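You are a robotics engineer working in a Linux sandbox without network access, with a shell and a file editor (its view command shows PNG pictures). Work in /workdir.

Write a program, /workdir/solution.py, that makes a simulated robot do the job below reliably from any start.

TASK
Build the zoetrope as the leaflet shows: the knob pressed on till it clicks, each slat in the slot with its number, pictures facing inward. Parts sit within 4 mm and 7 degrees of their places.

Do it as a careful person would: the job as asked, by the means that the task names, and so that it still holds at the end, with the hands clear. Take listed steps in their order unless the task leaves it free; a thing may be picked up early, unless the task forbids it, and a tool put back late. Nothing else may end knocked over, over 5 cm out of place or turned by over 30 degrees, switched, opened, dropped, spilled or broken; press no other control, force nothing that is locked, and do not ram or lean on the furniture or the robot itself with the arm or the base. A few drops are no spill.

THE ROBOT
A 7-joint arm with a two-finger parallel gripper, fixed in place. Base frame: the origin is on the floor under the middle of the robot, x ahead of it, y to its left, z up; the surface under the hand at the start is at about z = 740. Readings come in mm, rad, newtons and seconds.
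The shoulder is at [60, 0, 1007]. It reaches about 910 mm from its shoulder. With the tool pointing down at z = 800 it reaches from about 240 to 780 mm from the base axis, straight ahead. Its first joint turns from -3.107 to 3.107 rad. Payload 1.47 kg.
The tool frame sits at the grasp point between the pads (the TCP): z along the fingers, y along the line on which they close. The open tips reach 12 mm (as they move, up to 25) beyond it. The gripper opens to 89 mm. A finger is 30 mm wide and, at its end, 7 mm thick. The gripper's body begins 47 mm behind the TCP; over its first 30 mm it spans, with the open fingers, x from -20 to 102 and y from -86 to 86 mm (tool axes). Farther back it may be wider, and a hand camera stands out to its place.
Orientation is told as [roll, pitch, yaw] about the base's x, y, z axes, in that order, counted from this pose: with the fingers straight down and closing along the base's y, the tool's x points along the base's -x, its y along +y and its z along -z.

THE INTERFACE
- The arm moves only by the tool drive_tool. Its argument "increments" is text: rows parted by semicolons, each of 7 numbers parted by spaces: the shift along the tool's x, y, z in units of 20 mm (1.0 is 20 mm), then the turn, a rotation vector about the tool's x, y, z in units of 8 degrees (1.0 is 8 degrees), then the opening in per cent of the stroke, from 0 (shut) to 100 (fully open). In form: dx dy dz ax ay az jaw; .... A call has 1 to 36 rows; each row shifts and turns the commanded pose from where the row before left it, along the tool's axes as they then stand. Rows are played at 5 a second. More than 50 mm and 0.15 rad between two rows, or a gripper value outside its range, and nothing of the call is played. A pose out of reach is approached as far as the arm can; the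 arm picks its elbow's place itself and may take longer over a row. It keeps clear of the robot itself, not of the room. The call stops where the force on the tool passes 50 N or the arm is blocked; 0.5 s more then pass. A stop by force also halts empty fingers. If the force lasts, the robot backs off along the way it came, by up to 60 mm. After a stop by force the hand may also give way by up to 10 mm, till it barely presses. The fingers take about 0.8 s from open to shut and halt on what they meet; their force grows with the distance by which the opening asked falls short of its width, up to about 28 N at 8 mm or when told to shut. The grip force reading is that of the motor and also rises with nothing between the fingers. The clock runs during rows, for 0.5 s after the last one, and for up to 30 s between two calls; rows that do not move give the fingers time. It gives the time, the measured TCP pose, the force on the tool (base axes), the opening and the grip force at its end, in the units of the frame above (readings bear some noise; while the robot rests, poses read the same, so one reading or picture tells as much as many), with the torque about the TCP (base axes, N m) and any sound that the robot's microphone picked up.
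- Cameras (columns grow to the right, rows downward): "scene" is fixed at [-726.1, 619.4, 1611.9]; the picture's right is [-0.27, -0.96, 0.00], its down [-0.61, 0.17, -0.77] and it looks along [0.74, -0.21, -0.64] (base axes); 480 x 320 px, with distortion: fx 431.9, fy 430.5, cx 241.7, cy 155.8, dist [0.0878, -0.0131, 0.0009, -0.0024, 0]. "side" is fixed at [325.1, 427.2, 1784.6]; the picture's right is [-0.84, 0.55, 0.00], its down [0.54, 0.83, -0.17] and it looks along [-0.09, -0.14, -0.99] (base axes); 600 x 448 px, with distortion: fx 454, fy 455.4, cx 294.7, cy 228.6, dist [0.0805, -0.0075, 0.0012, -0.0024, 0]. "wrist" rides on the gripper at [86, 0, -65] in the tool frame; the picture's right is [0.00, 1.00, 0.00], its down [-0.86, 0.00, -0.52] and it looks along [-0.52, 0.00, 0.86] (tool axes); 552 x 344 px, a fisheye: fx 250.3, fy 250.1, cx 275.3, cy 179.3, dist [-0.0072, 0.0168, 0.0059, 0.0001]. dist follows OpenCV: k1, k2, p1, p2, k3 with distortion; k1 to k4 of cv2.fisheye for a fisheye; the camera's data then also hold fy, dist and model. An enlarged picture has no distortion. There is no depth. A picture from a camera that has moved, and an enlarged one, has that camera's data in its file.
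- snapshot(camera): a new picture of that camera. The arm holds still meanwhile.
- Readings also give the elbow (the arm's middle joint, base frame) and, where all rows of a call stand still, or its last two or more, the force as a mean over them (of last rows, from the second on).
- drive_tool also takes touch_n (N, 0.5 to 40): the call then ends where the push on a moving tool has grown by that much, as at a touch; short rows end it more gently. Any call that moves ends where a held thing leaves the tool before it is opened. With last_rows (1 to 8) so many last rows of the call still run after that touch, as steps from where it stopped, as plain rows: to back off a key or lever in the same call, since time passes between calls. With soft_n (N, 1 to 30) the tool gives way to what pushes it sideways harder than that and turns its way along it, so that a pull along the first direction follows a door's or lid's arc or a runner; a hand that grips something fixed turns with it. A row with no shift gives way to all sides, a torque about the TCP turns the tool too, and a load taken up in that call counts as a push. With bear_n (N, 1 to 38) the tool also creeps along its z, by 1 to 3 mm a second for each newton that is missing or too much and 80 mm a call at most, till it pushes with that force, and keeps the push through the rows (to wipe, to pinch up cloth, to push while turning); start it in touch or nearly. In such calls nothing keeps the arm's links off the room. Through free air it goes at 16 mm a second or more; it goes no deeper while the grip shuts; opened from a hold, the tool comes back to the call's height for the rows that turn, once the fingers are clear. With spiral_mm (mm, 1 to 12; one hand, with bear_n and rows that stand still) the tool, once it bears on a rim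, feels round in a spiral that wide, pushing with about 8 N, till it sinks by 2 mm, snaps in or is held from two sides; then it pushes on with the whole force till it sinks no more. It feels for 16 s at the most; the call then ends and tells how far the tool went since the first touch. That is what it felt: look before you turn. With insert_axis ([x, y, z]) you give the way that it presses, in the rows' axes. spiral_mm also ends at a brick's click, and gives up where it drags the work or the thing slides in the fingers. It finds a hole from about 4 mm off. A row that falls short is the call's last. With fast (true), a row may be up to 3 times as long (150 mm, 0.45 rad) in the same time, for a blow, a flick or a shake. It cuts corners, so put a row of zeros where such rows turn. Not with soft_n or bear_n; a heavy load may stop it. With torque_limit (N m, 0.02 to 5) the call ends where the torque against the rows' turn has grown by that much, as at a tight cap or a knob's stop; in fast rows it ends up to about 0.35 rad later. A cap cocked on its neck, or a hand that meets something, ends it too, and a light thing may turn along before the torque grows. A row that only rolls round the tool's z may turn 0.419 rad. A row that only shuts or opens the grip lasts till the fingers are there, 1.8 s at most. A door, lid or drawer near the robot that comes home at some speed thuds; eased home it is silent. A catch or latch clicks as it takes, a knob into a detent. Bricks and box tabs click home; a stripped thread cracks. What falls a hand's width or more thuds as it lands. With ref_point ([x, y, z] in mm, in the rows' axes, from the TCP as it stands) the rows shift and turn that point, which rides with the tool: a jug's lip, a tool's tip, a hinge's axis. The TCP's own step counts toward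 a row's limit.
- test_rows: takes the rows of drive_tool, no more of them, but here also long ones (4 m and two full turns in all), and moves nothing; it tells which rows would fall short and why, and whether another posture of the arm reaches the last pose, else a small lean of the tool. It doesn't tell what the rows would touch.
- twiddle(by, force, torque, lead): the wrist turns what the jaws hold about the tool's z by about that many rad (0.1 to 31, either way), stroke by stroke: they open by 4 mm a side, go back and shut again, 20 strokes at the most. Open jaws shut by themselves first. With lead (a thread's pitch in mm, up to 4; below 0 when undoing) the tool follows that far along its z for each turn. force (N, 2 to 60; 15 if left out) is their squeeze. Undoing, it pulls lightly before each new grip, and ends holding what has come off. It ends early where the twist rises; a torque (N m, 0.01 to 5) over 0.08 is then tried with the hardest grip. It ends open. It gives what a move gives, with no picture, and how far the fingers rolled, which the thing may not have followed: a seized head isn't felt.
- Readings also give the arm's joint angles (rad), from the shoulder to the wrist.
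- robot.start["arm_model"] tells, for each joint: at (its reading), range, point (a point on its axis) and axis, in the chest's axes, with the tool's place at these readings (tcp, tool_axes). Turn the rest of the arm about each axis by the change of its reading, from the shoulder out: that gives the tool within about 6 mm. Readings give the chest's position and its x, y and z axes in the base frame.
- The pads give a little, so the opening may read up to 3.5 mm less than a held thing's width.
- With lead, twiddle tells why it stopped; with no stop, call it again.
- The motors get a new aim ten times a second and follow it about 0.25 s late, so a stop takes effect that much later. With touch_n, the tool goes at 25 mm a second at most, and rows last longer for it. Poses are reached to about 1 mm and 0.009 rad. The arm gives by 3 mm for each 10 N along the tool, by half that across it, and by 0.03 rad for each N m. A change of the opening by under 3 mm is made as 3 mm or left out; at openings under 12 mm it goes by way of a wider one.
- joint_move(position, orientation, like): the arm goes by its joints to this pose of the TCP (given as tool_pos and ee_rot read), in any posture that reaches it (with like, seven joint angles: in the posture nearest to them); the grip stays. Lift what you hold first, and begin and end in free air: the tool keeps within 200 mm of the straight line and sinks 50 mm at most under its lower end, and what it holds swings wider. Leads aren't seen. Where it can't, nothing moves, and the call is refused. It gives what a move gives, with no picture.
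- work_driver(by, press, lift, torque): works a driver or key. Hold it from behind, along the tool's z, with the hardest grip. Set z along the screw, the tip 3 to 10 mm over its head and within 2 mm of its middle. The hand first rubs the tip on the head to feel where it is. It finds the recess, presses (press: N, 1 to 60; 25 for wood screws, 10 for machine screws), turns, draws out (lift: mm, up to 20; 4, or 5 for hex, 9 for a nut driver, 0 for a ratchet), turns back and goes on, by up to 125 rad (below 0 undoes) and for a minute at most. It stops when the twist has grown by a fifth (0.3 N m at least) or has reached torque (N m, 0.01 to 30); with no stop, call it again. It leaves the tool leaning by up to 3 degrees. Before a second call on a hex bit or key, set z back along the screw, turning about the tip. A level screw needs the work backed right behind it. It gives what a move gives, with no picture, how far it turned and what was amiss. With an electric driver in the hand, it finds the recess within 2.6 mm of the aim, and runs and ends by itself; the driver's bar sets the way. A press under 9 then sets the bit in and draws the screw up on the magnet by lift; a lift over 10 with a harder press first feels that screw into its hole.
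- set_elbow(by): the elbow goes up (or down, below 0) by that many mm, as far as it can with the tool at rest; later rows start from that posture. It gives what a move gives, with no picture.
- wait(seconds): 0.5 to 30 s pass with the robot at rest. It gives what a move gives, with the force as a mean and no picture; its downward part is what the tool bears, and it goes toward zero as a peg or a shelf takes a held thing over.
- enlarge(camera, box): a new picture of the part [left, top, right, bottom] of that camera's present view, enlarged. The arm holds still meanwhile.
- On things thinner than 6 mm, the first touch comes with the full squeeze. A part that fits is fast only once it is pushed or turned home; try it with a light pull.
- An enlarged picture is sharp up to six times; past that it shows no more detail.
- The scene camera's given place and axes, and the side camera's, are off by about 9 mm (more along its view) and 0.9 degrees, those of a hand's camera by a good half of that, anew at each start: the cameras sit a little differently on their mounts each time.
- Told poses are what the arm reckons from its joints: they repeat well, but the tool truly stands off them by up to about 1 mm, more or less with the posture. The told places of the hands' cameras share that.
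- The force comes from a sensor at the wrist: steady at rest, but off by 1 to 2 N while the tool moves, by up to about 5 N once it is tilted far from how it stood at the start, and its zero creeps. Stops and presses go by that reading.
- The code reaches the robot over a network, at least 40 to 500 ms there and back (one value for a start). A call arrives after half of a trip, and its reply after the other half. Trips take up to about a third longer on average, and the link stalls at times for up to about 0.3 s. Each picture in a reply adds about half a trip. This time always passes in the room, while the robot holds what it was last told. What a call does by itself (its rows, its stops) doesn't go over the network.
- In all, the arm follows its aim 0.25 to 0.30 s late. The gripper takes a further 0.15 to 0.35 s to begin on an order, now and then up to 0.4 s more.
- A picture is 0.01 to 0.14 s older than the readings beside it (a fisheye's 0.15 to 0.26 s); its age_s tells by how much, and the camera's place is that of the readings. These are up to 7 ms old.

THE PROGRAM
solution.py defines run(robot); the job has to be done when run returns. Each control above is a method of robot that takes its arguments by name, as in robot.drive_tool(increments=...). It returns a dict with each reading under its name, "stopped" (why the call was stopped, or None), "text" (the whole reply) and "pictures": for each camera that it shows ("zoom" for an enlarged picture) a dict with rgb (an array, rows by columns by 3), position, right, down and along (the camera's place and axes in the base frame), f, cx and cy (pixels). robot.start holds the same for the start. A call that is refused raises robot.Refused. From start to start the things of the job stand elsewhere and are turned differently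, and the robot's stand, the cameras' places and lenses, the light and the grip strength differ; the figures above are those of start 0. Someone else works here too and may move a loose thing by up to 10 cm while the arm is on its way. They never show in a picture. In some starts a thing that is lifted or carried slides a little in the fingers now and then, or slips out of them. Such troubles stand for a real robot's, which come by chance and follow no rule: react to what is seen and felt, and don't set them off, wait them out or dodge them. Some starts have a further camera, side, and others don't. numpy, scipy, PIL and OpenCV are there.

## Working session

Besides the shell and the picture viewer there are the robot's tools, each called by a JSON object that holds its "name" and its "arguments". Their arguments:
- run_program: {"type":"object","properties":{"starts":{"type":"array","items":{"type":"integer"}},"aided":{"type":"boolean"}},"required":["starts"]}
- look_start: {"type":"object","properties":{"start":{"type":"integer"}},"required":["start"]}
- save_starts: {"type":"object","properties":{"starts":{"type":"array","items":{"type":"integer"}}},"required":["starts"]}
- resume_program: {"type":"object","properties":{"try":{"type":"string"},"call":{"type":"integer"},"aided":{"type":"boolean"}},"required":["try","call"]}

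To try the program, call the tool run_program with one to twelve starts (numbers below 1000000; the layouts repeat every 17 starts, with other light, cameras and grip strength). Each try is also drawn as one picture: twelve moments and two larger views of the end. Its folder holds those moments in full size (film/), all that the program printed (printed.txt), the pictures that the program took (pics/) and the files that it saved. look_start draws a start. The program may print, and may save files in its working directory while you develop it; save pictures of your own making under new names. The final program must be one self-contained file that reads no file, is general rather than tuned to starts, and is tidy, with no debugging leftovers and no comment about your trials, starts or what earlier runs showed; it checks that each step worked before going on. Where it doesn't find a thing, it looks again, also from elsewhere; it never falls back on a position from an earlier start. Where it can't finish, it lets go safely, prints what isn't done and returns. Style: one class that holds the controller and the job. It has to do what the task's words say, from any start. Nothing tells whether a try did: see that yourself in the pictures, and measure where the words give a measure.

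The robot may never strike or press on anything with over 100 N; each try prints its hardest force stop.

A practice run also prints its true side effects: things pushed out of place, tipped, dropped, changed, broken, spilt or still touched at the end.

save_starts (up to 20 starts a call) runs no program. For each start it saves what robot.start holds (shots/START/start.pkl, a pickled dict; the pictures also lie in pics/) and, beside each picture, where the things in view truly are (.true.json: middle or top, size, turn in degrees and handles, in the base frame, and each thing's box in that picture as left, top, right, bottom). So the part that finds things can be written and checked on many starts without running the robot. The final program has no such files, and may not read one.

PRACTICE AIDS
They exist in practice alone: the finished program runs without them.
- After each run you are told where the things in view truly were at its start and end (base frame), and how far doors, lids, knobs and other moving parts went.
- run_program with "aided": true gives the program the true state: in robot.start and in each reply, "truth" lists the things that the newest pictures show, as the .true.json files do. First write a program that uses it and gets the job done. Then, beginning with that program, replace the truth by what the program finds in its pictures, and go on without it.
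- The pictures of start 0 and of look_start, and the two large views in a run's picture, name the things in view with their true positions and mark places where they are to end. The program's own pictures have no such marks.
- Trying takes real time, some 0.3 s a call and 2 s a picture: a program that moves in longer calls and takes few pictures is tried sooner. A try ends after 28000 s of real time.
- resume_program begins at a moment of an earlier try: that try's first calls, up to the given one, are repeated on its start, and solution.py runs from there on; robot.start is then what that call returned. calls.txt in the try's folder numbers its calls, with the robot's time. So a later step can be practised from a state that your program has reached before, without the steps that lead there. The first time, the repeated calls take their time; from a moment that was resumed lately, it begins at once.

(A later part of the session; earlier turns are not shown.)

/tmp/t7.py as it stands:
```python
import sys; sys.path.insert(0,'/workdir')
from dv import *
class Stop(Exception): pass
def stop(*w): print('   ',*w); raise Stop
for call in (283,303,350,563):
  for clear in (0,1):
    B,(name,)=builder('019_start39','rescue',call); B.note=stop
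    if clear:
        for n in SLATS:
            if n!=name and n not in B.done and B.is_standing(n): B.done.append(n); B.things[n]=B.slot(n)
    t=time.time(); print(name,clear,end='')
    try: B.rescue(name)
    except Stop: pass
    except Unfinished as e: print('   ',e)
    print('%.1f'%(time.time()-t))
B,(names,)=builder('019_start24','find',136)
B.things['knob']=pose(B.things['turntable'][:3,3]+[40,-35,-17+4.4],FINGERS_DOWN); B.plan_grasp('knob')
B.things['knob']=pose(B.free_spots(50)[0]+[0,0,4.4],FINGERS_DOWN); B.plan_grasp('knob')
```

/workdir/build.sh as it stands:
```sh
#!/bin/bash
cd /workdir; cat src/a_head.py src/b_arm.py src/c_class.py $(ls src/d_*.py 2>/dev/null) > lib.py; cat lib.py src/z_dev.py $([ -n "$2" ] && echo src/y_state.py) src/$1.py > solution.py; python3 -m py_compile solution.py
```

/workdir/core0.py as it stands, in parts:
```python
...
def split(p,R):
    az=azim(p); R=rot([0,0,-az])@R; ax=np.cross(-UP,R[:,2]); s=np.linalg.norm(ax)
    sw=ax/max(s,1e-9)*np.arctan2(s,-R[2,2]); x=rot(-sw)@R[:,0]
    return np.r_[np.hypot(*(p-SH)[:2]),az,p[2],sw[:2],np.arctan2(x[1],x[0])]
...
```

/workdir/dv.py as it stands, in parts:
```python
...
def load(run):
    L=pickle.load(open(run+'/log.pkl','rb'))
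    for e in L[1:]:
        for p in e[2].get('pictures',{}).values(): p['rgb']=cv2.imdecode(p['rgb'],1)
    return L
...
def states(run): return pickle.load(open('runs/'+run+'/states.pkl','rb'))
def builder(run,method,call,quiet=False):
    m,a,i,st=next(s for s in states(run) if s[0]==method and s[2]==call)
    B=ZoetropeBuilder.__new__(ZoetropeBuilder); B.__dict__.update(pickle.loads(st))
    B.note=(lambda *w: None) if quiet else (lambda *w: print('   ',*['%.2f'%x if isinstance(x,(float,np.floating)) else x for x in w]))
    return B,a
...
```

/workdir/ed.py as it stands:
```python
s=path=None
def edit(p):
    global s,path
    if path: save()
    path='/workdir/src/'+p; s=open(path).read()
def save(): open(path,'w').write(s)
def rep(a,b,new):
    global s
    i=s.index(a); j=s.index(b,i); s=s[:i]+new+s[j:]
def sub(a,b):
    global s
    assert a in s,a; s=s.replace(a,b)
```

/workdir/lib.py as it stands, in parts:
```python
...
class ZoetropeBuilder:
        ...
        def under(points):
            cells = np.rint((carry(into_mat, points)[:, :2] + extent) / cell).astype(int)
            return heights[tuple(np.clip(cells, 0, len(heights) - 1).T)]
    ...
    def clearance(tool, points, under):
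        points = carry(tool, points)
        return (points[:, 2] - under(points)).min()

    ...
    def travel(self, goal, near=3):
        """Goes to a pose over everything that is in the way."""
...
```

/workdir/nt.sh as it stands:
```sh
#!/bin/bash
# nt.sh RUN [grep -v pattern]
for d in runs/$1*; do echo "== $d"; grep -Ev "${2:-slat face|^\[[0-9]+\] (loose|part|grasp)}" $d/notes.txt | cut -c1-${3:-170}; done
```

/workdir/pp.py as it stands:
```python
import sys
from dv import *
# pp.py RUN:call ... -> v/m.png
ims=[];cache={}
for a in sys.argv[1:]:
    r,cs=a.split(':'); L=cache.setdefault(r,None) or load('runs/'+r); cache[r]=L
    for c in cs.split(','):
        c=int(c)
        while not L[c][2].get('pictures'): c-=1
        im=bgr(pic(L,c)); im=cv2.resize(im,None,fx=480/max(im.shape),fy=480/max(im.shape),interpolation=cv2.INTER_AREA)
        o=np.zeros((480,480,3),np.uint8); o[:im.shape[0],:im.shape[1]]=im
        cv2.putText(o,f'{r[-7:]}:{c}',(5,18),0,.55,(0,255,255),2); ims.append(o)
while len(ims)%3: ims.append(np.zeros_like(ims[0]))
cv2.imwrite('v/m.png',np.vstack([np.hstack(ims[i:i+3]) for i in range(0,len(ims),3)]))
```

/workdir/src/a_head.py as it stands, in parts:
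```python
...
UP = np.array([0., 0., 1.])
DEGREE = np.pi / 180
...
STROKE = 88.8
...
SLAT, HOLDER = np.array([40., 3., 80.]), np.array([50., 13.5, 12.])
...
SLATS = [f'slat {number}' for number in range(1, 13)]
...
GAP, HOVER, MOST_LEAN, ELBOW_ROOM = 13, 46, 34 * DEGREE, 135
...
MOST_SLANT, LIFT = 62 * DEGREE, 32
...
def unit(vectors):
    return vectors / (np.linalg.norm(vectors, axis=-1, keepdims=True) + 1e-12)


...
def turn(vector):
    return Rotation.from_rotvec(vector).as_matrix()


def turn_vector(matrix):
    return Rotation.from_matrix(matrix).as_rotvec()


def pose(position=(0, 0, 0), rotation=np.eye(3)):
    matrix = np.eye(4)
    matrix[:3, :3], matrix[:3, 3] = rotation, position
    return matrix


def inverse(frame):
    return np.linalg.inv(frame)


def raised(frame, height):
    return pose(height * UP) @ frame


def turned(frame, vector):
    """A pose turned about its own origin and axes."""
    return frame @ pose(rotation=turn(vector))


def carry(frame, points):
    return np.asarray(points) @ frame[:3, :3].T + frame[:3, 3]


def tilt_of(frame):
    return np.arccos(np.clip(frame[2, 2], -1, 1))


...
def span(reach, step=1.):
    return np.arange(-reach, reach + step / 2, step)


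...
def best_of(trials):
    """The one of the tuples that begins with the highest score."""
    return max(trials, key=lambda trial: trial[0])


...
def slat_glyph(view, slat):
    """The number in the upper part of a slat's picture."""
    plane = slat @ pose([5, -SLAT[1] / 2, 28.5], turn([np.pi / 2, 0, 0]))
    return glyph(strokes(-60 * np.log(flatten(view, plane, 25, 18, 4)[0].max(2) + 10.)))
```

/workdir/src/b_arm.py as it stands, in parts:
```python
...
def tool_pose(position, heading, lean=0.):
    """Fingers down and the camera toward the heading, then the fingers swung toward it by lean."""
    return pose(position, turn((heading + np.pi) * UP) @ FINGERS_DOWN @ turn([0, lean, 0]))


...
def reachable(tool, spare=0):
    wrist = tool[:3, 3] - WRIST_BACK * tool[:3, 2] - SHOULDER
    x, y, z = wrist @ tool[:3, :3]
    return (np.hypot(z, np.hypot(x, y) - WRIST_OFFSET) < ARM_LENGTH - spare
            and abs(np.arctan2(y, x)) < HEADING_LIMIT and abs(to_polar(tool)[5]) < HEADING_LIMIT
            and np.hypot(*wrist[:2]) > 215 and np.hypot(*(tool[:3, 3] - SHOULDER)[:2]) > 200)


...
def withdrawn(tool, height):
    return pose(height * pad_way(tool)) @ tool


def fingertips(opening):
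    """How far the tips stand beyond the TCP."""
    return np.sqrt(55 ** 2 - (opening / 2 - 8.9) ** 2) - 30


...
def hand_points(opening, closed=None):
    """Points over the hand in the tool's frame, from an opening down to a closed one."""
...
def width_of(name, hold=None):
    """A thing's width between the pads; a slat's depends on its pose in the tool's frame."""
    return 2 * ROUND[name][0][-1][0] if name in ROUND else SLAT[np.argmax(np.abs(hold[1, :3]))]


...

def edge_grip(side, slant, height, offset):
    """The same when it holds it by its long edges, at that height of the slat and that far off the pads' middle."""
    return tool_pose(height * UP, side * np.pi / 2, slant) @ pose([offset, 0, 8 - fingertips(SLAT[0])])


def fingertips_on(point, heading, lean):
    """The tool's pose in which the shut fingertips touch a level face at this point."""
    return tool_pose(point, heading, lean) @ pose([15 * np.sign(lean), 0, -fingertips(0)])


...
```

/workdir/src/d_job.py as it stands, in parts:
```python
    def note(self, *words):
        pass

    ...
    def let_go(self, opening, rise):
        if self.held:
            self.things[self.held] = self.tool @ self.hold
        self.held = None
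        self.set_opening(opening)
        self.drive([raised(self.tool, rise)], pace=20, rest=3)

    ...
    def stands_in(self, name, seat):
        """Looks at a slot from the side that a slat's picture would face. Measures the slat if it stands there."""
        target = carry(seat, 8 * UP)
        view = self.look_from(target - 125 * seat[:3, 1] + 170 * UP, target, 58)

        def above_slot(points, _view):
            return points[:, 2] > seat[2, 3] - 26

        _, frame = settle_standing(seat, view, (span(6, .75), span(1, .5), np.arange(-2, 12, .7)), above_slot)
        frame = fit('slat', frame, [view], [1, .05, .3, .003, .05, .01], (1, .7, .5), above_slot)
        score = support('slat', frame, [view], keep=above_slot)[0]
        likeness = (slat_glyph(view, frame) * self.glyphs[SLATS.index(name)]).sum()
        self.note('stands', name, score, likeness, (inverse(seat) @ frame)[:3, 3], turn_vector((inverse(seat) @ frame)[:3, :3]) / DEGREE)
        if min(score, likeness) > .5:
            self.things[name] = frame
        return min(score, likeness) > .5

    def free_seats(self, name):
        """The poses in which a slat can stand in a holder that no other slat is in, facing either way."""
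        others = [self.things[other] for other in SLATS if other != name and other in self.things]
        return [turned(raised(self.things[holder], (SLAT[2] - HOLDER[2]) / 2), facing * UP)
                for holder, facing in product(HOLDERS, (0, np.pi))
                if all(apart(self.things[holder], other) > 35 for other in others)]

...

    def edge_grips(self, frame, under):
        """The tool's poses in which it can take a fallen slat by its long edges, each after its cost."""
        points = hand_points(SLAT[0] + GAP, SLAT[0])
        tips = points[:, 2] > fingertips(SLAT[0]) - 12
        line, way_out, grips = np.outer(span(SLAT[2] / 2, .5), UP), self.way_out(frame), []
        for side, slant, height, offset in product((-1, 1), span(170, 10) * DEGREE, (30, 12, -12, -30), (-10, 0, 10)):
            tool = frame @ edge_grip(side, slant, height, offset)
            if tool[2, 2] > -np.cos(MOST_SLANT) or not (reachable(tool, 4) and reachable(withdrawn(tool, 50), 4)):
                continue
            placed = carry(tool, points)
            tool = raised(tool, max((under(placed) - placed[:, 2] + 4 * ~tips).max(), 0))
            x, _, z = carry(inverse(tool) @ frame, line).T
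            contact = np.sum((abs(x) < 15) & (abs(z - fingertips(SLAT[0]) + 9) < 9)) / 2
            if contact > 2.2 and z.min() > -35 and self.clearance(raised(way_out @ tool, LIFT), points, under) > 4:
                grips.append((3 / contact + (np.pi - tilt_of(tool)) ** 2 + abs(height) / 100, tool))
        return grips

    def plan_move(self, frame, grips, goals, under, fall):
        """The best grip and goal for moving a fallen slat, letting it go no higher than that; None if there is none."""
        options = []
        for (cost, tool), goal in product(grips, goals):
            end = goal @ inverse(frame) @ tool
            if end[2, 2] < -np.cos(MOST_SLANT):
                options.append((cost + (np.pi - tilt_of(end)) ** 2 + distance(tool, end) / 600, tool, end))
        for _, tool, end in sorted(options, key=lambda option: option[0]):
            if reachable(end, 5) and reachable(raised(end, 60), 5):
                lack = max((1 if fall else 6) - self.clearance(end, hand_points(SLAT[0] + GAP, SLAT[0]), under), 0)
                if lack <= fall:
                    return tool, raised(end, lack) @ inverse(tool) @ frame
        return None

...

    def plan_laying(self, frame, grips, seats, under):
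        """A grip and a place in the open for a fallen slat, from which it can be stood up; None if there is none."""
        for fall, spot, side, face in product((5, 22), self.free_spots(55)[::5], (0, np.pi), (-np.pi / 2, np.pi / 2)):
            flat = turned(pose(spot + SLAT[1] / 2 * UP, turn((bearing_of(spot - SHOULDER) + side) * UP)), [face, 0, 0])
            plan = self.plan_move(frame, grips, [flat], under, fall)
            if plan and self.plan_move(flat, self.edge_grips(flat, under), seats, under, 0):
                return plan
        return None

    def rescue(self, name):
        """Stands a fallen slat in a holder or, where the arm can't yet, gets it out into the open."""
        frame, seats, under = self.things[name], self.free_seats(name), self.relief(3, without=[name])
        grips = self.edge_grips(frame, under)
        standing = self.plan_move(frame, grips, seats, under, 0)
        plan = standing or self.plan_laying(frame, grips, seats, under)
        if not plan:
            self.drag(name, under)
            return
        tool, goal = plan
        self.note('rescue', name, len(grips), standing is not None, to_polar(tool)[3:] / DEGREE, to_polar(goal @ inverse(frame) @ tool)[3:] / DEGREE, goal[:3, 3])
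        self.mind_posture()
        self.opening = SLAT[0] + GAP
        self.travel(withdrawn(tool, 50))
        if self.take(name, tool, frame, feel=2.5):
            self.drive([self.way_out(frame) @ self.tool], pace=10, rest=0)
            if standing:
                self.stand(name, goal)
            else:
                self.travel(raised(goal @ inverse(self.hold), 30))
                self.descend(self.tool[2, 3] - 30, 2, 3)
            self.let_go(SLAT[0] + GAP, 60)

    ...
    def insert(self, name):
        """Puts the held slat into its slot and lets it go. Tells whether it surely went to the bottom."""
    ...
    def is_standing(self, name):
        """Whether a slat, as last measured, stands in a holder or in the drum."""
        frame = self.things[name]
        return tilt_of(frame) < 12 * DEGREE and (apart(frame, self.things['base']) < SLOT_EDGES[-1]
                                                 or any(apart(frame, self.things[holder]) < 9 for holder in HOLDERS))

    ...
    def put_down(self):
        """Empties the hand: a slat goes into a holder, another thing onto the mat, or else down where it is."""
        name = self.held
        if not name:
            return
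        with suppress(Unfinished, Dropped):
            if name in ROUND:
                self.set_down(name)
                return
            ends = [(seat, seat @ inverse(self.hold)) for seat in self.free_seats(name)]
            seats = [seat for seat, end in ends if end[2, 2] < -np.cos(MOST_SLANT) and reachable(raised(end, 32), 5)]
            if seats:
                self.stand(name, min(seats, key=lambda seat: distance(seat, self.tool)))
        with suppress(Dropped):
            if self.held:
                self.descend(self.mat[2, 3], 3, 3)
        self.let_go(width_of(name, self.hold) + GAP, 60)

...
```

```bash
cd /workdir; ./nt.sh 024 'grasp|spindle' 130; ./nt.sh 025 'grasp|spindle' 130; ./nt.sh 026 'hold |table |\] slat |shut slat|shows|touch|posture|turn' 170
```

```text
== runs/024_start43
[3] loose knob 1 [533.07 463.25 830.13] 27.36 0 0.35
[17] part knob 0.54 [494.51 461.4  823.24] 37.81 94
[20] loose knob 1 [500.97 468.19 818.09] 71.79 0.93 0.93
[23] loose knob 2 [500.9  468.21 819.31] 72.02 0.88 0.84
[26] shut knob 25.20 28.00 [0.0, -0.9, -0.1]
[27] set down knob 0 17.70 [326.21 432.94 782.18]
[35] loose knob 1 [334.23 440.97 765.67] 0.00 0.98 0.98
[38] loose knob 2 [334.74 440.49 765.67] 0.00 0.84 0.93
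[41] shut knob 25.60 27.90 [0.1, -1.1, 0.2]
[45] hold knob 0.80 0.80 [-0.31  1.13  0.4 ] [ 0. -0. -0.]
[48] down knob 0.00 0.50 [-2.4, -2.2, 1.4]
[51] seated knob 0.86 [-0.11  0.    1.9 ] 0.12
[54] touch 9.55
[55] press 15 [ 0.58  0.62 -0.75] [-5.3, -5.0, 14.3] None
[56] press 23 [-0.02  0.52 -1.65] [-7.5, -6.2, 22.4] None
[56] TEXT heard: snap
FINISHED
== runs/025_start43
[14] part knob 1.01 [434.18 438.74 810.8 ] 179.22 101
[17] loose knob 1 [433.19 439.94 811.9 ] 178.84 0.99 0.86
[20] loose knob 2 [432.88 439.86 811.98] 179.21 0.99 0.88
[23] shut knob 25.60 28.20 [-0.1, -0.5, 0.7]
[24] set down knob 0 121.83 [330.43 374.23 779.04]
[25] DROPPED knob [330.5 374.4 809.2]
[25] STOP stopped in row 16: the held thing left the tool; the commanded pose is now the measured one
[29] seated knob 0.28 [-0.1   0.16  1.03] 0.11
[42] part knob 0.79 [349.99 365.2  761.62] 73.03 113
[45] loose knob 1 [347.42 366.88 761.89] 71.77 0.93 0.93
[49] posture [ 0.9  -0.2   0.04  2.04  0.01  1.29 -0.01]
[52] loose knob 2 [347.17 366.92 762.73] 71.97 0.71 0.79
[55] shut knob 25.20 27.70 [-0.1, -0.6, 0.9]
[56] DROPPED knob [328.8 365.6 816.3]
[56] STOP stopped in row 4: the held thing left the tool; the commanded pose is now the measured one
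[60] seated knob 0.23 [-0.13  0.13  1.25] 0.14
[73] part knob 0.79 [343.1  365.22 761.55] 73.05 114
[76] loose knob 1 [340.81 366.86 760.81] 71.81 0.94 0.94
[79] loose knob 2 [340.67 366.92 762.28] 72.04 0.83 0.76
[82] loose knob 3 [340.7  366.89 762.47] 71.96 0.82 0.94
[85] shut knob 24.40 27.90 [0.2, -0.6, 0.9]
[89] hold knob 0.95 0.95 [ 0.1   1.21 -0.04] [-0.   -0.01 -0.  ]
[92] down knob 0.00 0.50 [-0.2, -0.6, 0.4]
[95] seated knob 0.98 [-0.31  0.02  0.6 ] 0.08
[98] touch 10.85
[99] press 15 [0.2  0.21 0.55] [-4.6, -4.6, 15.5] None
[100] press 23 [ 0.    0.01 -0.25] [-7.5, -7.3, 23.0] None
[100] TEXT heard: snap
FINISHED
== runs/026_start39
[13] fallen slat 4 1.31 [0.68, 0.67, 0.68] [601.3  323.16 775.71] 76.92 [-0.85  0.47]
[25] fallen slat 4 1.75 [0.68, 0.68, 0.68] [601.42 323.26 776.43] 77.55 [-0.85  0.47]
[25] rescue slat 4 5 False [59.42 -7.04  2.57] [40.   -0.35 89.5 ] [358.92 410.92 756.05]
[45] fallen slat 4 0.33 [0.32, 0.27, 0.39, 0.66, 0.38, 0.6] [552.13 521.59 764.2 ] 105.38 [-0.13  0.96]
[57] fallen slat 4 0.49 [0.56, 0.56, 0.56] [551.43 519.9  763.28] 103.67 [-0.11  0.97]
[57] POSTPONED slat 4 lies where the fingers cannot take it
[69] fallen slat 6 0.88 [0.4, 0.41, 0.4] [603.32 325.63 771.64] 90.02 [ 1.  -0.1]
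[81] fallen slat 6 1.42 [0.75, 0.75, 0.75] [604.51 325.69 770.6 ] 90.01 [-1.    0.07]
[81] drag slat 6 8.00 32.00 0.00 180.00
[99] fallen slat 6 3.02 [0.64, 0.64, 0.64] [602.07 371.52 757.43] 80.44 [0.01 0.99]
[113] fallen slat 6 3.68 [0.7, 0.7, 0.7] [602.3  371.29 757.59] 80.69 [-0.01  0.99]
[113] rescue slat 6 3 False [  -6.42    6.77 -133.33] [-0.   -0.   88.61] [263.78 506.7  751.63]
[143] fallen slat 6 2.95 [0.84, 0.85, 0.85] [262.67 507.81 751.63] 90.00 [-0.  1.]
[155] fallen slat 6 3.51 [0.89, 0.89, 0.89] [262.83 508.1  751.63] 90.00 [-0.  1.]
[155] rescue slat 6 114 True [-30.     0.37  89.3 ] [  0.34 -60.24   0.3 ] [405.37 342.02 790.07]
[166] holder 0.58 [-0.28 -2.32 -0.  ]
[168] stood [0. 0. 0.] 1.00
[173] stands slat 6 0.96 0.74 [-0.06 -5.36 -1.38] [ 7.04  0.01 -0.1 ]
[190] in slat 6 -3.30 -3.10
[219] in slat 12 -3.53 -2.33
[238] in slat 11 -3.11 -2.51
[268] in slat 10 -2.85 -1.45
[288] in slat 9 -2.79 -2.59
[318] in slat 8 -3.09 -1.09
[350] in slat 7 16.44 14.84
[361] in slat 7 -1.16 -2.36
[380] fallen slat 4 3.57 [0.59, 0.59, 0.59] [548.42 515.02 763.05] 103.38 [-0.09  0.97]
[392] fallen slat 4 3.88 [0.56, 0.56, 0.56] [548.5  515.06 763.02] 103.29 [-0.11  0.97]
[392] drag slat 4 24.00 40.00 0.00 158.00
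[413] fallen slat 4 3.49 [0.52, 0.52, 0.52] [548.41 518.26 762.53] 102.26 [-0.1   0.97]
[426] fallen slat 4 3.89 [0.55, 0.55, 0.55] [548.57 518.38 762.99] 102.26 [-0.12  0.97]
[426] drag slat 4 24.00 32.00 0.00 158.00
[446] fallen slat 4 3.06 [0.59, 0.59, 0.61] [547.01 522.79 760.41] 89.66 [-0.45  0.89]
[460] fallen slat 4 3.42 [0.59, 0.59, 0.59] [547.2  522.87 760.56] 89.87 [-0.44  0.9 ]
[460] drag slat 4 24.00 32.00 0.00 140.00
[480] fallen slat 4 3.22 [0.51, 0.52, 0.51] [547.26 524.7  759.84] 89.73 [-0.41  0.91]
[492] fallen slat 4 3.76 [0.64, 0.64, 0.64] [547.5  524.74 759.75] 89.85 [-0.41  0.91]
[492] drag slat 4 24.00 32.00 0.00 158.00
[512] fallen slat 4 3.19 [0.53, 0.53, 0.53] [544.77 524.59 759.46] 89.48 [-0.41  0.91]
[525] fallen slat 4 3.70 [0.55, 0.55, 0.55] [544.97 524.52 760.27] 89.95 [-0.41  0.91]
[525] drag slat 4 32.00 32.00 0.00 158.00
[545] fallen slat 4 3.18 [0.53, 0.53, 0.48] [543.91 528.29 758.46] 89.82 [-0.35  0.93]
[560] fallen slat 4 3.58 [0.58, 0.58, 0.59] [544.16 528.1  759.14] 89.88 [-0.36  0.93]
[560] drag slat 4 24.00 32.00 0.00 140.00
[580] fallen slat 4 3.26 [0.53, 0.53, 0.55] [544.28 529.59 758.55] 89.37 [-0.34  0.94]
[592] fallen slat 4 3.75 [0.56, 0.56, 0.56] [544.26 529.58 758.63] 89.31 [-0.34  0.94]
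[592] drag slat 4 24.00 32.00 0.00 140.00
[613] fallen slat 4 3.30 [0.56, 0.56, 0.56] [544.38 530.41 758.41] 89.76 [-0.33  0.94]
[626] fallen slat 4 3.76 [0.56, 0.57, 0.57] [544.47 530.43 758.45] 89.27 [-0.33  0.94]
[626] drag slat 4 24.00 32.00 0.00 140.00
[646] fallen slat 4 3.36 [0.58, 0.58, 0.58] [544.68 531.67 757.75] 89.70 [-0.32  0.95]
[659] fallen slat 4 3.66 [0.53, 0.54, 0.54] [544.54 531.57 758.58] 90.04 [-0.32  0.95]
[659] drag slat 4 24.00 32.00 0.00 140.00
[681] fallen slat 4 3.09 [0.66, 0.66, 0.66] [543.46 535.43 751.63] 90.00 [0. 1.]
[693] fallen slat 4 3.84 [0.52, 0.52, 0.51] [543.2  535.46 751.63] 90.00 [-0.  1.]
[693] drag slat 4 16.00 32.00 0.00 140.00
[714] fallen slat 4 2.78 [0.71, 0.71, 0.71] [557.85 563.93 751.63] 90.00 [0. 1.]
[729] fallen slat 4 3.41 [0.68, 0.68, 0.68] [558.22 563.9  751.63] 90.00 [0. 1.]
[729] POSTPONED slat 4 is not in its slot
[733] done 17
FINISHED
```

```bash
cd /workdir; python3 - <<'E'
import pickle,numpy as np
np.set_printoptions(precision=1,suppress=True,linewidth=200)
L=pickle.load(open('runs/026_start39/log.pkl','rb'))
for a in (393,461,561,694):
  for i in range(a,a+8):
    n,k,d,_=L[i]
    if n=='drive_tool' and ('touch_n' in k or 'bear_n' in k): print(i,len(k['increments'].split(';')),{x:k[x] for x in k if x not in('increments','insert_axis')},np.array(d['tool_pos']),np.array(d['wrist_force']),d['t'],str(d['stopped'])[:70],[l[:150] for l in d['text'].split('\n')[14:]])
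E
python3 pp.py 026_start39:392,460,560
```

```text
395 23 {'touch_n': 3} [577.4 528.5 786.3] [-0.9 -0.2  0.6] 1504.6 stopped in row 21: the force on the tool changed by as much as was ask []
396 20 {'bear_n': 5} [601.3 568.1 769.6] [-2.8 -3.   6.1] 1509.2 None []
463 22 {'touch_n': 3} [561.5 521.  789.8] [0.1 0.1 1.4] 1627.4 stopped in row 21: the force on the tool changed by as much as was ask []
464 20 {'bear_n': 5} [585.4 553.6 778.1] [2.  1.6 3.5] 1632.0 None []
563 22 {'touch_n': 3} [558.6 526.  788.7] [0.1 0.8 1.5] 1807.1 stopped in row 20: the force on the tool changed by as much as was ask []
564 20 {'bear_n': 5} [582.5 557.2 778. ] [0.2 1.  3.3] 1811.8 None []
696 23 {'touch_n': 3} [557.7 531.6 781.4] [0.3 0.9 1.5] 2049.8 stopped in row 21: the force on the tool changed by as much as was ask []
697 14 {'bear_n': 5} [573.9 562.6 781.1] [0.3 0.1 4.2] 2053.3 None []
```

View /workdir/v/m.png

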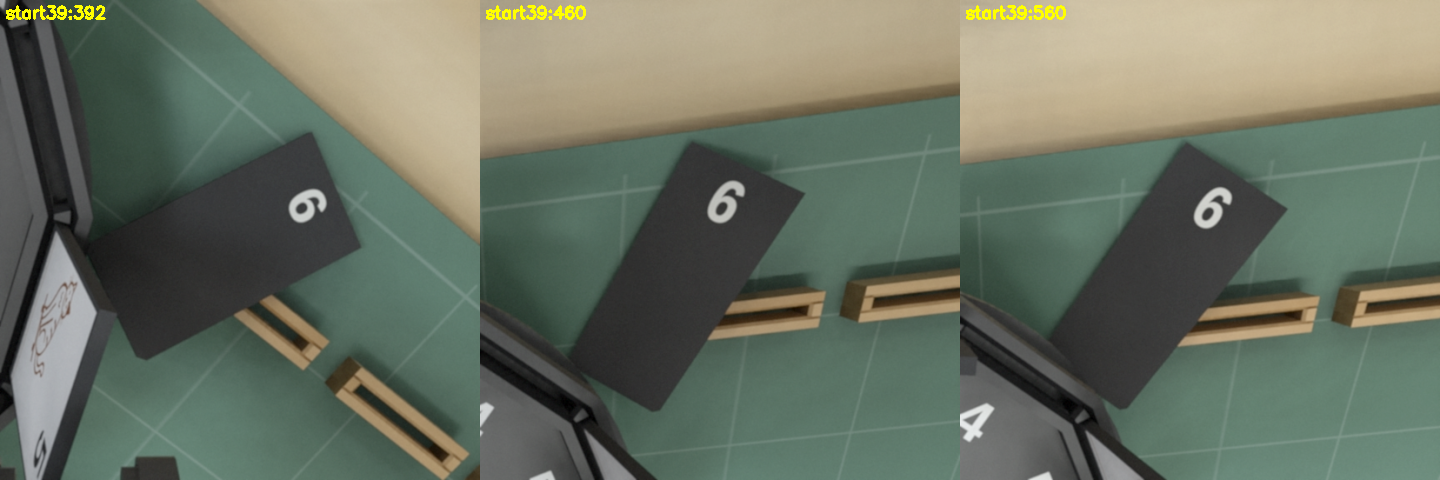

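```bash
cd /workdir; python3 - <<'E'
from ed import *
edit('b_arm.py')
rep("def edge_grip(side","def fingertips_on",'''def edge_grip(width, side, slant, height, offset):
    """The same when it holds it across its x, at that height of the slat and that far off the pads' middle."""
    return tool_pose(height * UP, side * np.pi / 2, slant) @ pose([offset, 0, 8 - fingertips(width)])


def levelled(frame, width):
    """A pose tipped till its x is level, and lowered to the lower end of that width."""
    across = frame[:3, 0]
    rotation = turn(np.cross(across, unit(across * [1, 1, 0]))) @ frame[:3, :3]
    return pose(frame[:3, 3] - abs(across[2]) * width / 2 * UP, rotation)


def opening_for(width):
    return min(width + GAP, STROKE)


''')
edit('d_job.py')
rep("    def edge_grips(self","    def plan_move",'''    def edge_grips(self, frame, under, rough=False):
        """The tool's poses in which it can take a fallen slat by its long edges, each after its cost.

        Rough grips, good for laying it elsewhere, may also take it by its ends or askew.
        """
        ways = [(frame, SLAT[0])] + [(turned(frame, [0, np.pi / 2, 0]), SLAT[2])] * rough
        ways += [(levelled(across, width), width) for across, width in ways if rough and .05 < abs(across[2, 0]) < .38]
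        way_out, grips = self.way_out(frame), []
        for rank, (across, width) in enumerate(ways):
            length, points = SLAT[0] + SLAT[2] - width, hand_points(opening_for(width), width)
            tips, line = points[:, 2] > fingertips(width) - 12, np.outer(span(length / 2, .5), UP)
            for side, slant, share, offset in product((-1, 1), span(170, 10) * DEGREE, (.375, .15, -.15, -.375), (-10, 0, 10)):
                tool = across @ edge_grip(width, side, slant, share * length, offset)
                if tool[2, 2] > -np.cos(MOST_SLANT) or not (reachable(tool, 4) and reachable(withdrawn(tool, 50), 4)):
                    continue
                placed = carry(tool, points)
                tool = raised(tool, max((under(placed) - placed[:, 2] + 4 * ~tips).max(), 0))
                x, _, z = carry(inverse(tool) @ across, line).T
                contact = np.sum((abs(x) < 15) & (abs(z - fingertips(width) + 9) < 9)) / 2
                if contact > 2.2 and z.min() > -35 and self.clearance(raised(way_out @ tool, LIFT), points, under) > 4:
                    grips.append((3 / contact + (np.pi - tilt_of(tool)) ** 2 + .8 * abs(share) + .4 * rank, tool))
        return grips

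''')
sub('''                lack = max((1 if fall else 6) - self.clearance(end, hand_points(SLAT[0] + GAP, SLAT[0]), under), 0)
''','''                width = width_of('slat', inverse(tool) @ frame)
                lack = max((1 if fall else 6) - self.clearance(end, hand_points(opening_for(width), width), under), 0)
''')
sub('''    def plan_laying(self, frame, grips, seats, under):
        """A grip and a place in the open for a fallen slat, from which it can be stood up; None if there is none."""
''','''    def plan_laying(self, frame, seats, under):
        """A grip and a place in the open for a fallen slat, from which it can be stood up; None if there is none."""
        grips = self.edge_grips(frame, under, rough=True)
''')
sub('''        grips = self.edge_grips(frame, under)
        standing = self.plan_move(frame, grips, seats, under, 0)
        plan = standing or self.plan_laying(frame, grips, seats, under)
''','''        standing = self.plan_move(frame, self.edge_grips(frame, under), seats, under, 0)
        plan = standing or self.plan_laying(frame, seats, under)
''')
sub("self.note('rescue', name, len(grips), standing","self.note('rescue', name, width_of(name, inverse(tool) @ frame), standing")
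sub('''        self.opening = SLAT[0] + GAP
        self.travel(withdrawn(tool, 50))''','''        self.opening = opening = opening_for(width_of(name, inverse(tool) @ frame))
        self.travel(withdrawn(tool, 50))''')
sub("            self.let_go(SLAT[0] + GAP, 60)","            self.let_go(opening, 60)")
sub("self.let_go(width_of(name, self.hold) + GAP, 60)","self.let_go(opening_for(width_of(name, self.hold)), 60)")
rep("        likeness = (slat_glyph(view, frame) * self.glyphs[SLATS.index(name)]).sum()\n        self.note('stands'","    def free_seats",'''        number = slat_glyph(view, frame)
        astray = [other for other in SLATS if other == name or not self.is_standing(other)]
        likeness, seen = best_of([((number * self.glyphs[SLATS.index(other)]).sum(), other) for other in astray])
        self.note('stands', name, seen, score, likeness, (inverse(seat) @ frame)[:3, 3], turn_vector((inverse(seat) @ frame)[:3, :3]) / DEGREE)
        if min(score, likeness) < .5:
            return False
        self.things[name], self.things[seen] = self.things[seen], frame  # Two fallen slats may have been mixed up.
        return True

''')
save()
E
./build.sh x_full; python3 /tmp/t7.py; cat > /tmp/t14.py <<'E'
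import sys; sys.path.insert(0,'/workdir')
from dv import *
class Stop(Exception): pass
def stop(*w): print('   ',*w,end=''); raise Stop
for m,a,i,_ in states('026_start39'):
  if m=='rescue':
    B,(name,)=builder('026_start39',m,i); B.note=stop; t=time.time(); print(i,end='')
    try: B.rescue(name)
    except Stop: pass
    except Unfinished as e: print('   ',e,end='')
    print(' %.1f'%(time.time()-t))
E
python3 /tmp/t14.py
```

```text
slat 4 0    rescue slat 4 80.0 False [ -9.5   12.81 -20.72] [  0.43 -60.     0.41] [168.64 602.47 753.41]
1.4
slat 4 1    rescue slat 4 80.0 False [ -9.56  12.77 -20.46] [  0.27 -60.     0.25] [358.92 410.92 756.44]
0.3
slat 4 0    rescue slat 4 40.0 False [59.19 -7.05  2.67] [40.   -0.35 89.5 ] [358.92 410.92 756.08]
0.3
slat 4 1    rescue slat 4 40.0 True [ 59.32 -17.11  -1.13] [-13.18  37.54  19.35] [541.16 206.21 790.04]
0.1
slat 6 0    rescue slat 6 80.0 False [  9.11  -0.79 -94.06] [ 0. 10. -0.] [306.   442.92 769.42]
0.3
slat 6 1    rescue slat 6 80.0 False [38.94 -3.99 84.39] [  0. -40.   0.] [358.92 410.92 767.5 ]
0.3
slat 7 0    rescue slat 7 80.0 False [ 12.6  -12.8   43.39] [ -0.   -30.    -0.01] [295.43 453.56 755.28]
0.5
slat 7 1    rescue slat 7 80.0 False [ 12.6  -12.8   43.39] [ -0.   -30.    -0.01] [295.43 453.56 755.28]
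0.5
    grasp knob 16.56 [0] [501.13 838.02] [35.95 -1.87 87.02]
    grasp knob 15.70 [0] [331.63 779.77] [ 29.56 -32.6   42.2 ]
25    rescue slat 4 40.0 False [59.42 -7.04  2.57] [40.   -0.35 89.5 ] [358.92 410.92 756.05] 0.4
57    slat 4 lies where the fingers cannot take it 1.2
81    drag slat 6 8.0 32.0 0.0 179.99999879258172 0.3
113    rescue slat 6 40.0 False [  -6.42    6.77 -133.33] [-0.   -0.   88.61] [263.78 506.7  751.63] 0.5
155    rescue slat 6 40.0 True [-30.     0.37  89.3 ] [  0.34 -60.24   0.3 ] [405.37 342.02 790.07] 0.1
392    rescue slat 4 80.0 False [35.14 -5.69 57.54] [ -0.36 -40.    -0.51] [337.71 410.99 755.87] 0.4
426    rescue slat 4 80.0 False [ 42.2  -14.    54.01] [ -0.45 -50.    -0.51] [327.14 421.63 756.33] 0.4
460    drag slat 4 24.0 32.0 0.0 140.00000000000003 0.2
492    drag slat 4 24.0 32.0 0.0 158.0 0.2
525    drag slat 4 32.0 32.0 0.0 158.0 0.3
560    drag slat 4 24.0 32.0 0.0 140.00000000000003 0.3
592    drag slat 4 24.0 32.0 0.0 140.00000000000003 0.3
626    drag slat 4 24.0 32.0 0.0 140.00000000000003 0.3
659    drag slat 4 24.0 32.0 0.0 140.00000000000003 0.3
693    drag slat 4 16.0 32.0 0.0 140.00000000000003 0.3
```

```bash
cd /workdir && ls && wc -l src/a_head.py src/b_arm.py src/c_class.py src/d_job.py src/z_dev.py src/x_full.py src/x_trouble.py && cat build.sh && cat src/x_full.py && cat nt.sh
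```

```text
H.pkl
M.pkl
__pycache__
build.sh
cal2.py
cal8.py
collect.py
core0.py
devlib.py
dv.py
ed.py
geo.py
h8.npy
handfit.py
lib.py
m1.py
m2.py
m3.py
mkstate.py
mont.py
nt.sh
pics
pp.py
runs
shots
solution.py
src
src_bak_0
src_bak_1
src_bak_2
src_bak_3
start0
state.pkl
state.py
t1.py
t2.py
t3.py
t4.py
t5.py
tags.py
ttc.npy
v
   757 src/a_head.py
   139 src/b_arm.py
   266 src/c_class.py
   946 src/d_job.py
    45 src/z_dev.py
     2 src/x_full.py
    22 src/x_trouble.py
  2177 total
#!/bin/bash
cd /workdir; cat src/a_head.py src/b_arm.py src/c_class.py $(ls src/d_*.py 2>/dev/null) > lib.py; cat lib.py src/z_dev.py $([ -n "$2" ] && echo src/y_state.py) src/$1.py > solution.py; python3 -m py_compile solution.py

def run(robot): devrun(robot, lambda b: b.work())
#!/bin/bash
# nt.sh RUN [grep -v pattern]
for d in runs/$1*; do echo "== $d"; grep -Ev "${2:-slat face|^\[[0-9]+\] (loose|part|grasp)}" $d/notes.txt | cut -c1-${3:-170}; done
```

```bash
cd /workdir && cat src/c_class.py
```

```text
class ZoetropeBuilder:
    """The controller and the job."""

    def __init__(self, robot):
        self.robot = robot
        self.reading = robot.start
        self.tool = reading_pose(robot.start)
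        self.opening = STROKE
        self.lens = robot.start['pictures']['wrist']
        self.told_camera = inverse(self.tool) @ camera_frame(self.lens)
        self.mount = np.eye(4)
        self.mat = self.mat_half = None
        self.things = {}
        self.held = self.hold = None
        self.band = self.glyphs = None
        self.done = []

    # Moving

    def drive(self, frames=(), rest=2, pace=45, **options):
        """Plays straight moves through the frames. Tells whether the arm got to the end."""
        rows, last = [], self.tool
        for frame in frames:
            shift, spin = offset_between(last, frame)
            count = int(max(np.linalg.norm(shift) / pace, np.linalg.norm(spin) / .14)) + 1
            rows += [np.r_[shift @ turn(spin * row / count) / 20, spin / DEGREE / 8] / count for row in range(count)]
            last = frame
        jaw = np.clip(100 * self.opening / STROKE, 0, 100)
        rows = [' '.join(f'{value:.5f}' for value in (*row, jaw)) for row in rows + [np.zeros(6)] * rest]
        for first in range(0, len(rows), 36):
            self.reading = self.robot.drive_tool(increments=';'.join(rows[first:first + 36]), **options)
            if self.held and ('left the tool' in self.reading['text']
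                              or self.reading['opening'] < max(width_of(self.held, self.hold) - 7, 1)):
                self.tool = reading_pose(self.reading)
                self.things[self.held] = self.tool @ self.hold
                self.held = None
                raise Dropped
            if self.reading['stopped'] or 'out of reach' in self.reading['text']:
                self.tool = reading_pose(self.reading)
                return False
        self.tool = last
        return True

    def descend(self, height, pace, touch, slack=0., tries=1, way=UP):
        """Goes straight down, and on after a touch that leaves it short. Tells whether it came within the slack."""
        for _ in range(tries):
            if self.drive([pose((height - self.tool[2, 3]) * way) @ self.tool], pace=pace, touch_n=touch):
                return True
            self.note('touch', self.tool[2, 3] - height)
            if self.tool[2, 3] < height + slack:
                return True
        return False

    def come_to_rest(self):
        for _ in range(6):
            before = reading_pose(self.reading)
            self.drive(rest=1)
            shift, spin = offset_between(before, reading_pose(self.reading))
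            if np.linalg.norm(np.r_[shift, 150 * spin]) < .6:
                return

    def set_opening(self, opening):
        self.opening = opening
        self.drive(rest=4)

    def floors(self, place):
        """The levels on which a thing may rest there, the likeliest first: turntable, base, mat or table."""
        if 'turntable' in self.things:
            x, y, z = carry(inverse(self.things['turntable']), place)
            if np.hypot(x, y) < SLOT_EDGES[-1] + 4 and z > FLOOR + 1:
                return place[2] - z + np.roll([FLOOR, FLOOR + 5, RIM, RIM - 4], 2 * (np.hypot(x, y) > SLOT_EDGES[0] - 2))
        if np.hypot(*(place - self.things['base'][:3, 3])[:2]) < BASE_RADIUS:
            return self.mat[2, 3] + np.array([13, 9, 17, 5])
        inside = (self.mat_half - np.abs(carry(inverse(self.mat), place)[:2])).min()
        levels = self.mat[2, 3] - np.linspace(0, MAT_THICKNESS, 3)[::1 if inside > 0 else -1]
        return levels[:1] if abs(inside) > 35 else levels

    def bodies(self, without=()):
        """The convex pieces of all known things. A slat in the drum counts as thicker, since it may lean."""
        return [carry(frame, points * [1, 5 if name in SLATS and name in self.done else 1, 1])
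                for name, frame in self.things.items() if name not in without and name != self.held
                for points in pieces_of(name)]

    def relief(self, margin, without=()):
        """A function that gives the height of what stands under points, all things widened by the margin."""
        cell, extent = 2, 700
        into_mat = inverse(self.mat)
        outward, along = np.mgrid[-extent:extent:cell, -extent:extent:cell]
        on_mat = (abs(outward) < self.mat_half[0] + 2) & (abs(along) < self.mat_half[1] + 2)
        leaflet = np.minimum((outward - self.mat_half[0] - 35 + margin) * 1.45, 230)
        heights = np.maximum(MAT_THICKNESS * on_mat, leaflet) + self.mat[2, 3] - MAT_THICKNESS
        for points in self.bodies(without):
            cells = (carry(into_mat, points)[:, 1::-1] + extent) / cell
            hull = cv2.convexHull(np.rint(cells).astype(np.int32))
            mask = cv2.fillConvexPoly(np.zeros(heights.shape, np.uint8), hull, 1)
            cv2.polylines(mask, [hull], True, 1, max(round(2 * margin / cell), 1))
            heights[(mask > 0) & (heights < points[:, 2].max())] = points[:, 2].max()

        def under(points):
            cells = np.rint((carry(into_mat, points)[:, :2] + extent) / cell).astype(int)
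            return heights[tuple(np.clip(cells, 0, len(heights) - 1).T)]
        return under

    @staticmethod
    def clearance(tool, points, under):
        points = carry(tool, points)
        return (points[:, 2] - under(points)).min()

    def back_off(self, tool, points, under, limit, room=2.):
        """Draws a tool's pose back along its z till the points have that much room; None past the limit."""
        back = 0
        while back < limit:
            lack = room - self.clearance(tool @ pose(-back * UP), points, under)
            if lack <= 0:
                return tool @ pose(-back * UP)
            back += max(lack, .3)
        return None

    @staticmethod
    def in_sight(point, eye, under):
        ray = point + np.outer(np.arange(2, 150, 3), unit(eye - point))
        return (ray[:, 2] > under(ray))[:int(np.linalg.norm(eye - point) / 3)].all()

    def moving_points(self):
        """Points over the hand and what it holds, in the tool's frame."""
        held = [carry(self.hold, points) for points in pieces_of(self.held)] if self.held else []
        return np.vstack([hand_points(self.opening), *held])

    def travel(self, goal, near=3):
        """Goes to a pose over everything that is in the way."""
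        points, under, fresh = self.moving_points(), self.relief(20), False
        for attempt in range(4):
            if not fresh and (attempt == 2 or attempt and self.is_cramped()):
                self.take_posture()
                fresh = True
            first = to_polar(self.tool)
            change = to_polar(goal) - first
            sweep = abs(change[1]) + abs(change[5]) + np.hypot(*change[3:5])
            count = int(max(np.hypot(change[0], change[1] * first[0]) / 38, sweep / .13)) + 1
            frames = [from_polar(first + change * step / count) for step in range(count + 1)]
            lifts = np.array([max(18 - self.clearance(frame, points, under), 0) for frame in frames])
            lifts = np.minimum(np.maximum.accumulate(lifts), np.maximum.accumulate(lifts[::-1])[::-1])
            path = [raised(frame, lift) for frame, lift in zip(frames, lifts)]
            self.drive(path[int(lifts[0] < 1):] + [goal] * int(lifts[-1] > 0), rest=1)
            self.come_to_rest()
            shift, spin = offset_between(self.tool, reading_pose(self.reading))
            share = .6 if np.linalg.norm(np.r_[shift, 150 * spin]) < 2 else 1
            self.tool = self.tool @ pose(share * shift, turn(share * spin))
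            if distance(self.tool, goal) < near and (fresh or not self.is_cramped()):
                return
        raise Unfinished('the arm cannot get to a pose that it needs')

    def swing_to(self, angles):
        """Goes by the joints to about these angles, well over the table. Tells whether it could."""
        goal = joints_pose(self.robot.start, np.array(angles))
        goal = raised(goal, max(self.mat[2, 3] + 235 - carry(goal, self.moving_points())[:, 2].min(), 0))
        orientation = Rotation.from_matrix(goal[:3, :3] @ FINGERS_DOWN).as_euler('xyz')
        try:
            self.reading = self.robot.joint_move(position=goal[:3, 3].tolist(), orientation=orientation.tolist(),
                                                 like=list(map(float, angles)))
        except self.robot.Refused as why:
            self.note('refused', np.array(angles), str(why)[:150])
            return False
        self.tool = reading_pose(self.reading) if self.reading['stopped'] else goal
        self.note('posture', np.array(self.reading['joint angles']))
        return True

    def take_posture(self):
        """Brings the arm to its elbow-up posture high over the table, in steps if one move is refused."""
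        lack = self.mat[2, 3] + 250 - self.tool[2, 3]
        if lack > 20 and not self.drive([raised(self.tool, lack)]):
            self.swing_to(self.reading['joint angles'])
        goal = np.r_[bearing_of(self.tool[:3, 3] - SHOULDER), POSTURE]
        for _ in range(8):
            now = np.array(self.reading['joint angles'])
            if self.swing_to(goal) or not any(self.swing_to(now + share * (goal - now)) for share in (.5, .25, .12)):
                return

    def is_cramped(self):
        """Whether the wrist has flipped over or one of its joints is near its end."""
        *_, roll, bend, spin = self.reading['joint angles']
        return abs(roll) > 2.1 or bend < -1.5 or abs(spin) > 2.92

    def mind_posture(self):
        """The shoulder's joints drift against each other; this brings them back before one meets its end."""
        angles = self.reading['joint angles']
        if max(abs(angles[0] - bearing_of(self.tool[:3, 3] - SHOULDER)), abs(angles[2])) > .9:
            self.take_posture()

    # Looking

    def look(self, target, radius):
        """An enlarged picture of a ball round the target, from where the hand is."""
        local = carry(inverse(self.tool @ self.told_camera @ self.mount), target)
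        angle = np.arctan2(np.hypot(*local[:2]), local[2])
        middle = np.array([self.lens['cx'], self.lens['cy']]) + self.lens['f'] * angle * unit(local[:2])
        half = max(self.lens['f'] * np.arctan(radius / np.linalg.norm(local)), 40)
        size = np.array(self.lens['rgb'].shape[1::-1])
        box = np.r_[np.clip(middle - half, 0, size - 40), np.clip(middle + half, 40, size)]
        reply = self.robot.enlarge(camera='wrist', box=[int(value) for value in box])
        return make_view(reply['pictures']['zoom'], self.mount)

    def look_from(self, eye, target, radius):
        """Takes the camera as near to the eye as it can, with the target clear of the fingers, and looks."""
        camera = self.told_camera @ self.mount
        points, under = hand_points(self.opening), self.relief(20)
        now, radial = to_polar(self.tool), level(bearing_of(eye - SHOULDER))
        options = []
        for away, up in ((0, 0), (-30, 0), (30, 0), (0, 40), (-70, 0), (70, 0), (-40, 70), (-130, 40)):
            place = eye + away * radial + up * UP
            width = np.arctan(radius / np.linalg.norm(target - place))
            for heading, lean in product(np.arange(-150, 151, 15) * DEGREE, np.array([0, 15, 30, 42]) * DEGREE):
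                tool = tool_pose(place, bearing_of(radial) + heading, lean) @ pose(-camera[:3, 3])
                x, y, z = carry(inverse(tool @ camera), target)
                misfit = (max(abs(np.arctan2(x, z)) + width - 50 * DEGREE, 0)
                          + max(abs(np.arctan2(y, z) + 12 * DEGREE) + width - 27 * DEGREE, 0))
                if reachable(tool, 5) and self.clearance(tool, points, under) > 18:
                    change = to_polar(tool) - now
                    motion = abs(change[5]) + 2 * np.hypot(*change[3:5])
                    options.append((25 * misfit + motion + np.hypot(away, up) / 12, tool))
            if options and min(cost for cost, _ in options) < 2.5:
                break
        if not options:
            raise Unfinished('no place for the camera')
        self.travel(min(options, key=lambda option: option[0])[1], near=60)
        return self.look(target, radius)

    def find_mat_roughly(self):
        """Finds the mat with the fixed cameras."""
        for camera in ('scene', 'side'):
            picture = self.robot.start['pictures'].get(camera)
            if picture:
                found = find_mat([make_view(picture)], TABLE_LEVEL + MAT_THICKNESS)
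                if found:
                    self.mat, self.mat_half = found
                    return
        raise Unfinished('the mat is not in sight')

    def find_base_roughly(self):
        for along in (0, 200, -200):
            target = carry(self.mat, [0, along, 0])
            view = self.look_from(target + 360 * UP, target, 190)
            for patch in blobs(is_red(view.rgb), 5):
                points = on_level(view, patch, self.mat[2, 3] + 9)[:, :2].astype(np.float32)
                centre, radius = cv2.minEnclosingCircle(points)
                if 50 < radius < 75 and cv2.contourArea(cv2.convexHull(points)) > 2.3 * radius ** 2:
                    return pose([*centre, self.mat[2, 3]])
        raise Unfinished('the base is not in sight')

    def calibrate(self):
        """Measures the base and the camera's mount together, from several sides."""
        base = self.things['base'] = self.find_base_roughly()
        tip = carry(base, SPINDLE_TOP * UP)
        views = []
        for heading, lean, spot in ((-110, 0, (0, 0, 62)), (0, 0, (65, -65, 70)), (0, 0, (65, 65, 70)),
                                    (0, 32, (10, 0, 70)), (0, 0, (0, 0, 62)), (110, 0, (0, 0, 62))):
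            tool = tool_pose(tip, bearing_of(tip - SHOULDER) + heading * DEGREE, lean * DEGREE) @ pose(-np.array(spot))
            while not reachable(tool) and np.linalg.norm(tool[:3, 3] - tip) < 200:
                tool = pose(-10 * level(bearing_of(tip - SHOULDER))) @ tool
            self.travel(tool)
            views.append(self.look(carry(base, 45 * UP), 85))
        self.things['base'] = fit_mount(base, views, self.mount)
        self.note('cal', self.things['base'][:3, 3], self.mount[:3, 3], support('base', self.things['base'], views))
        return support('base', self.things['base'], views)[0] > .65
```

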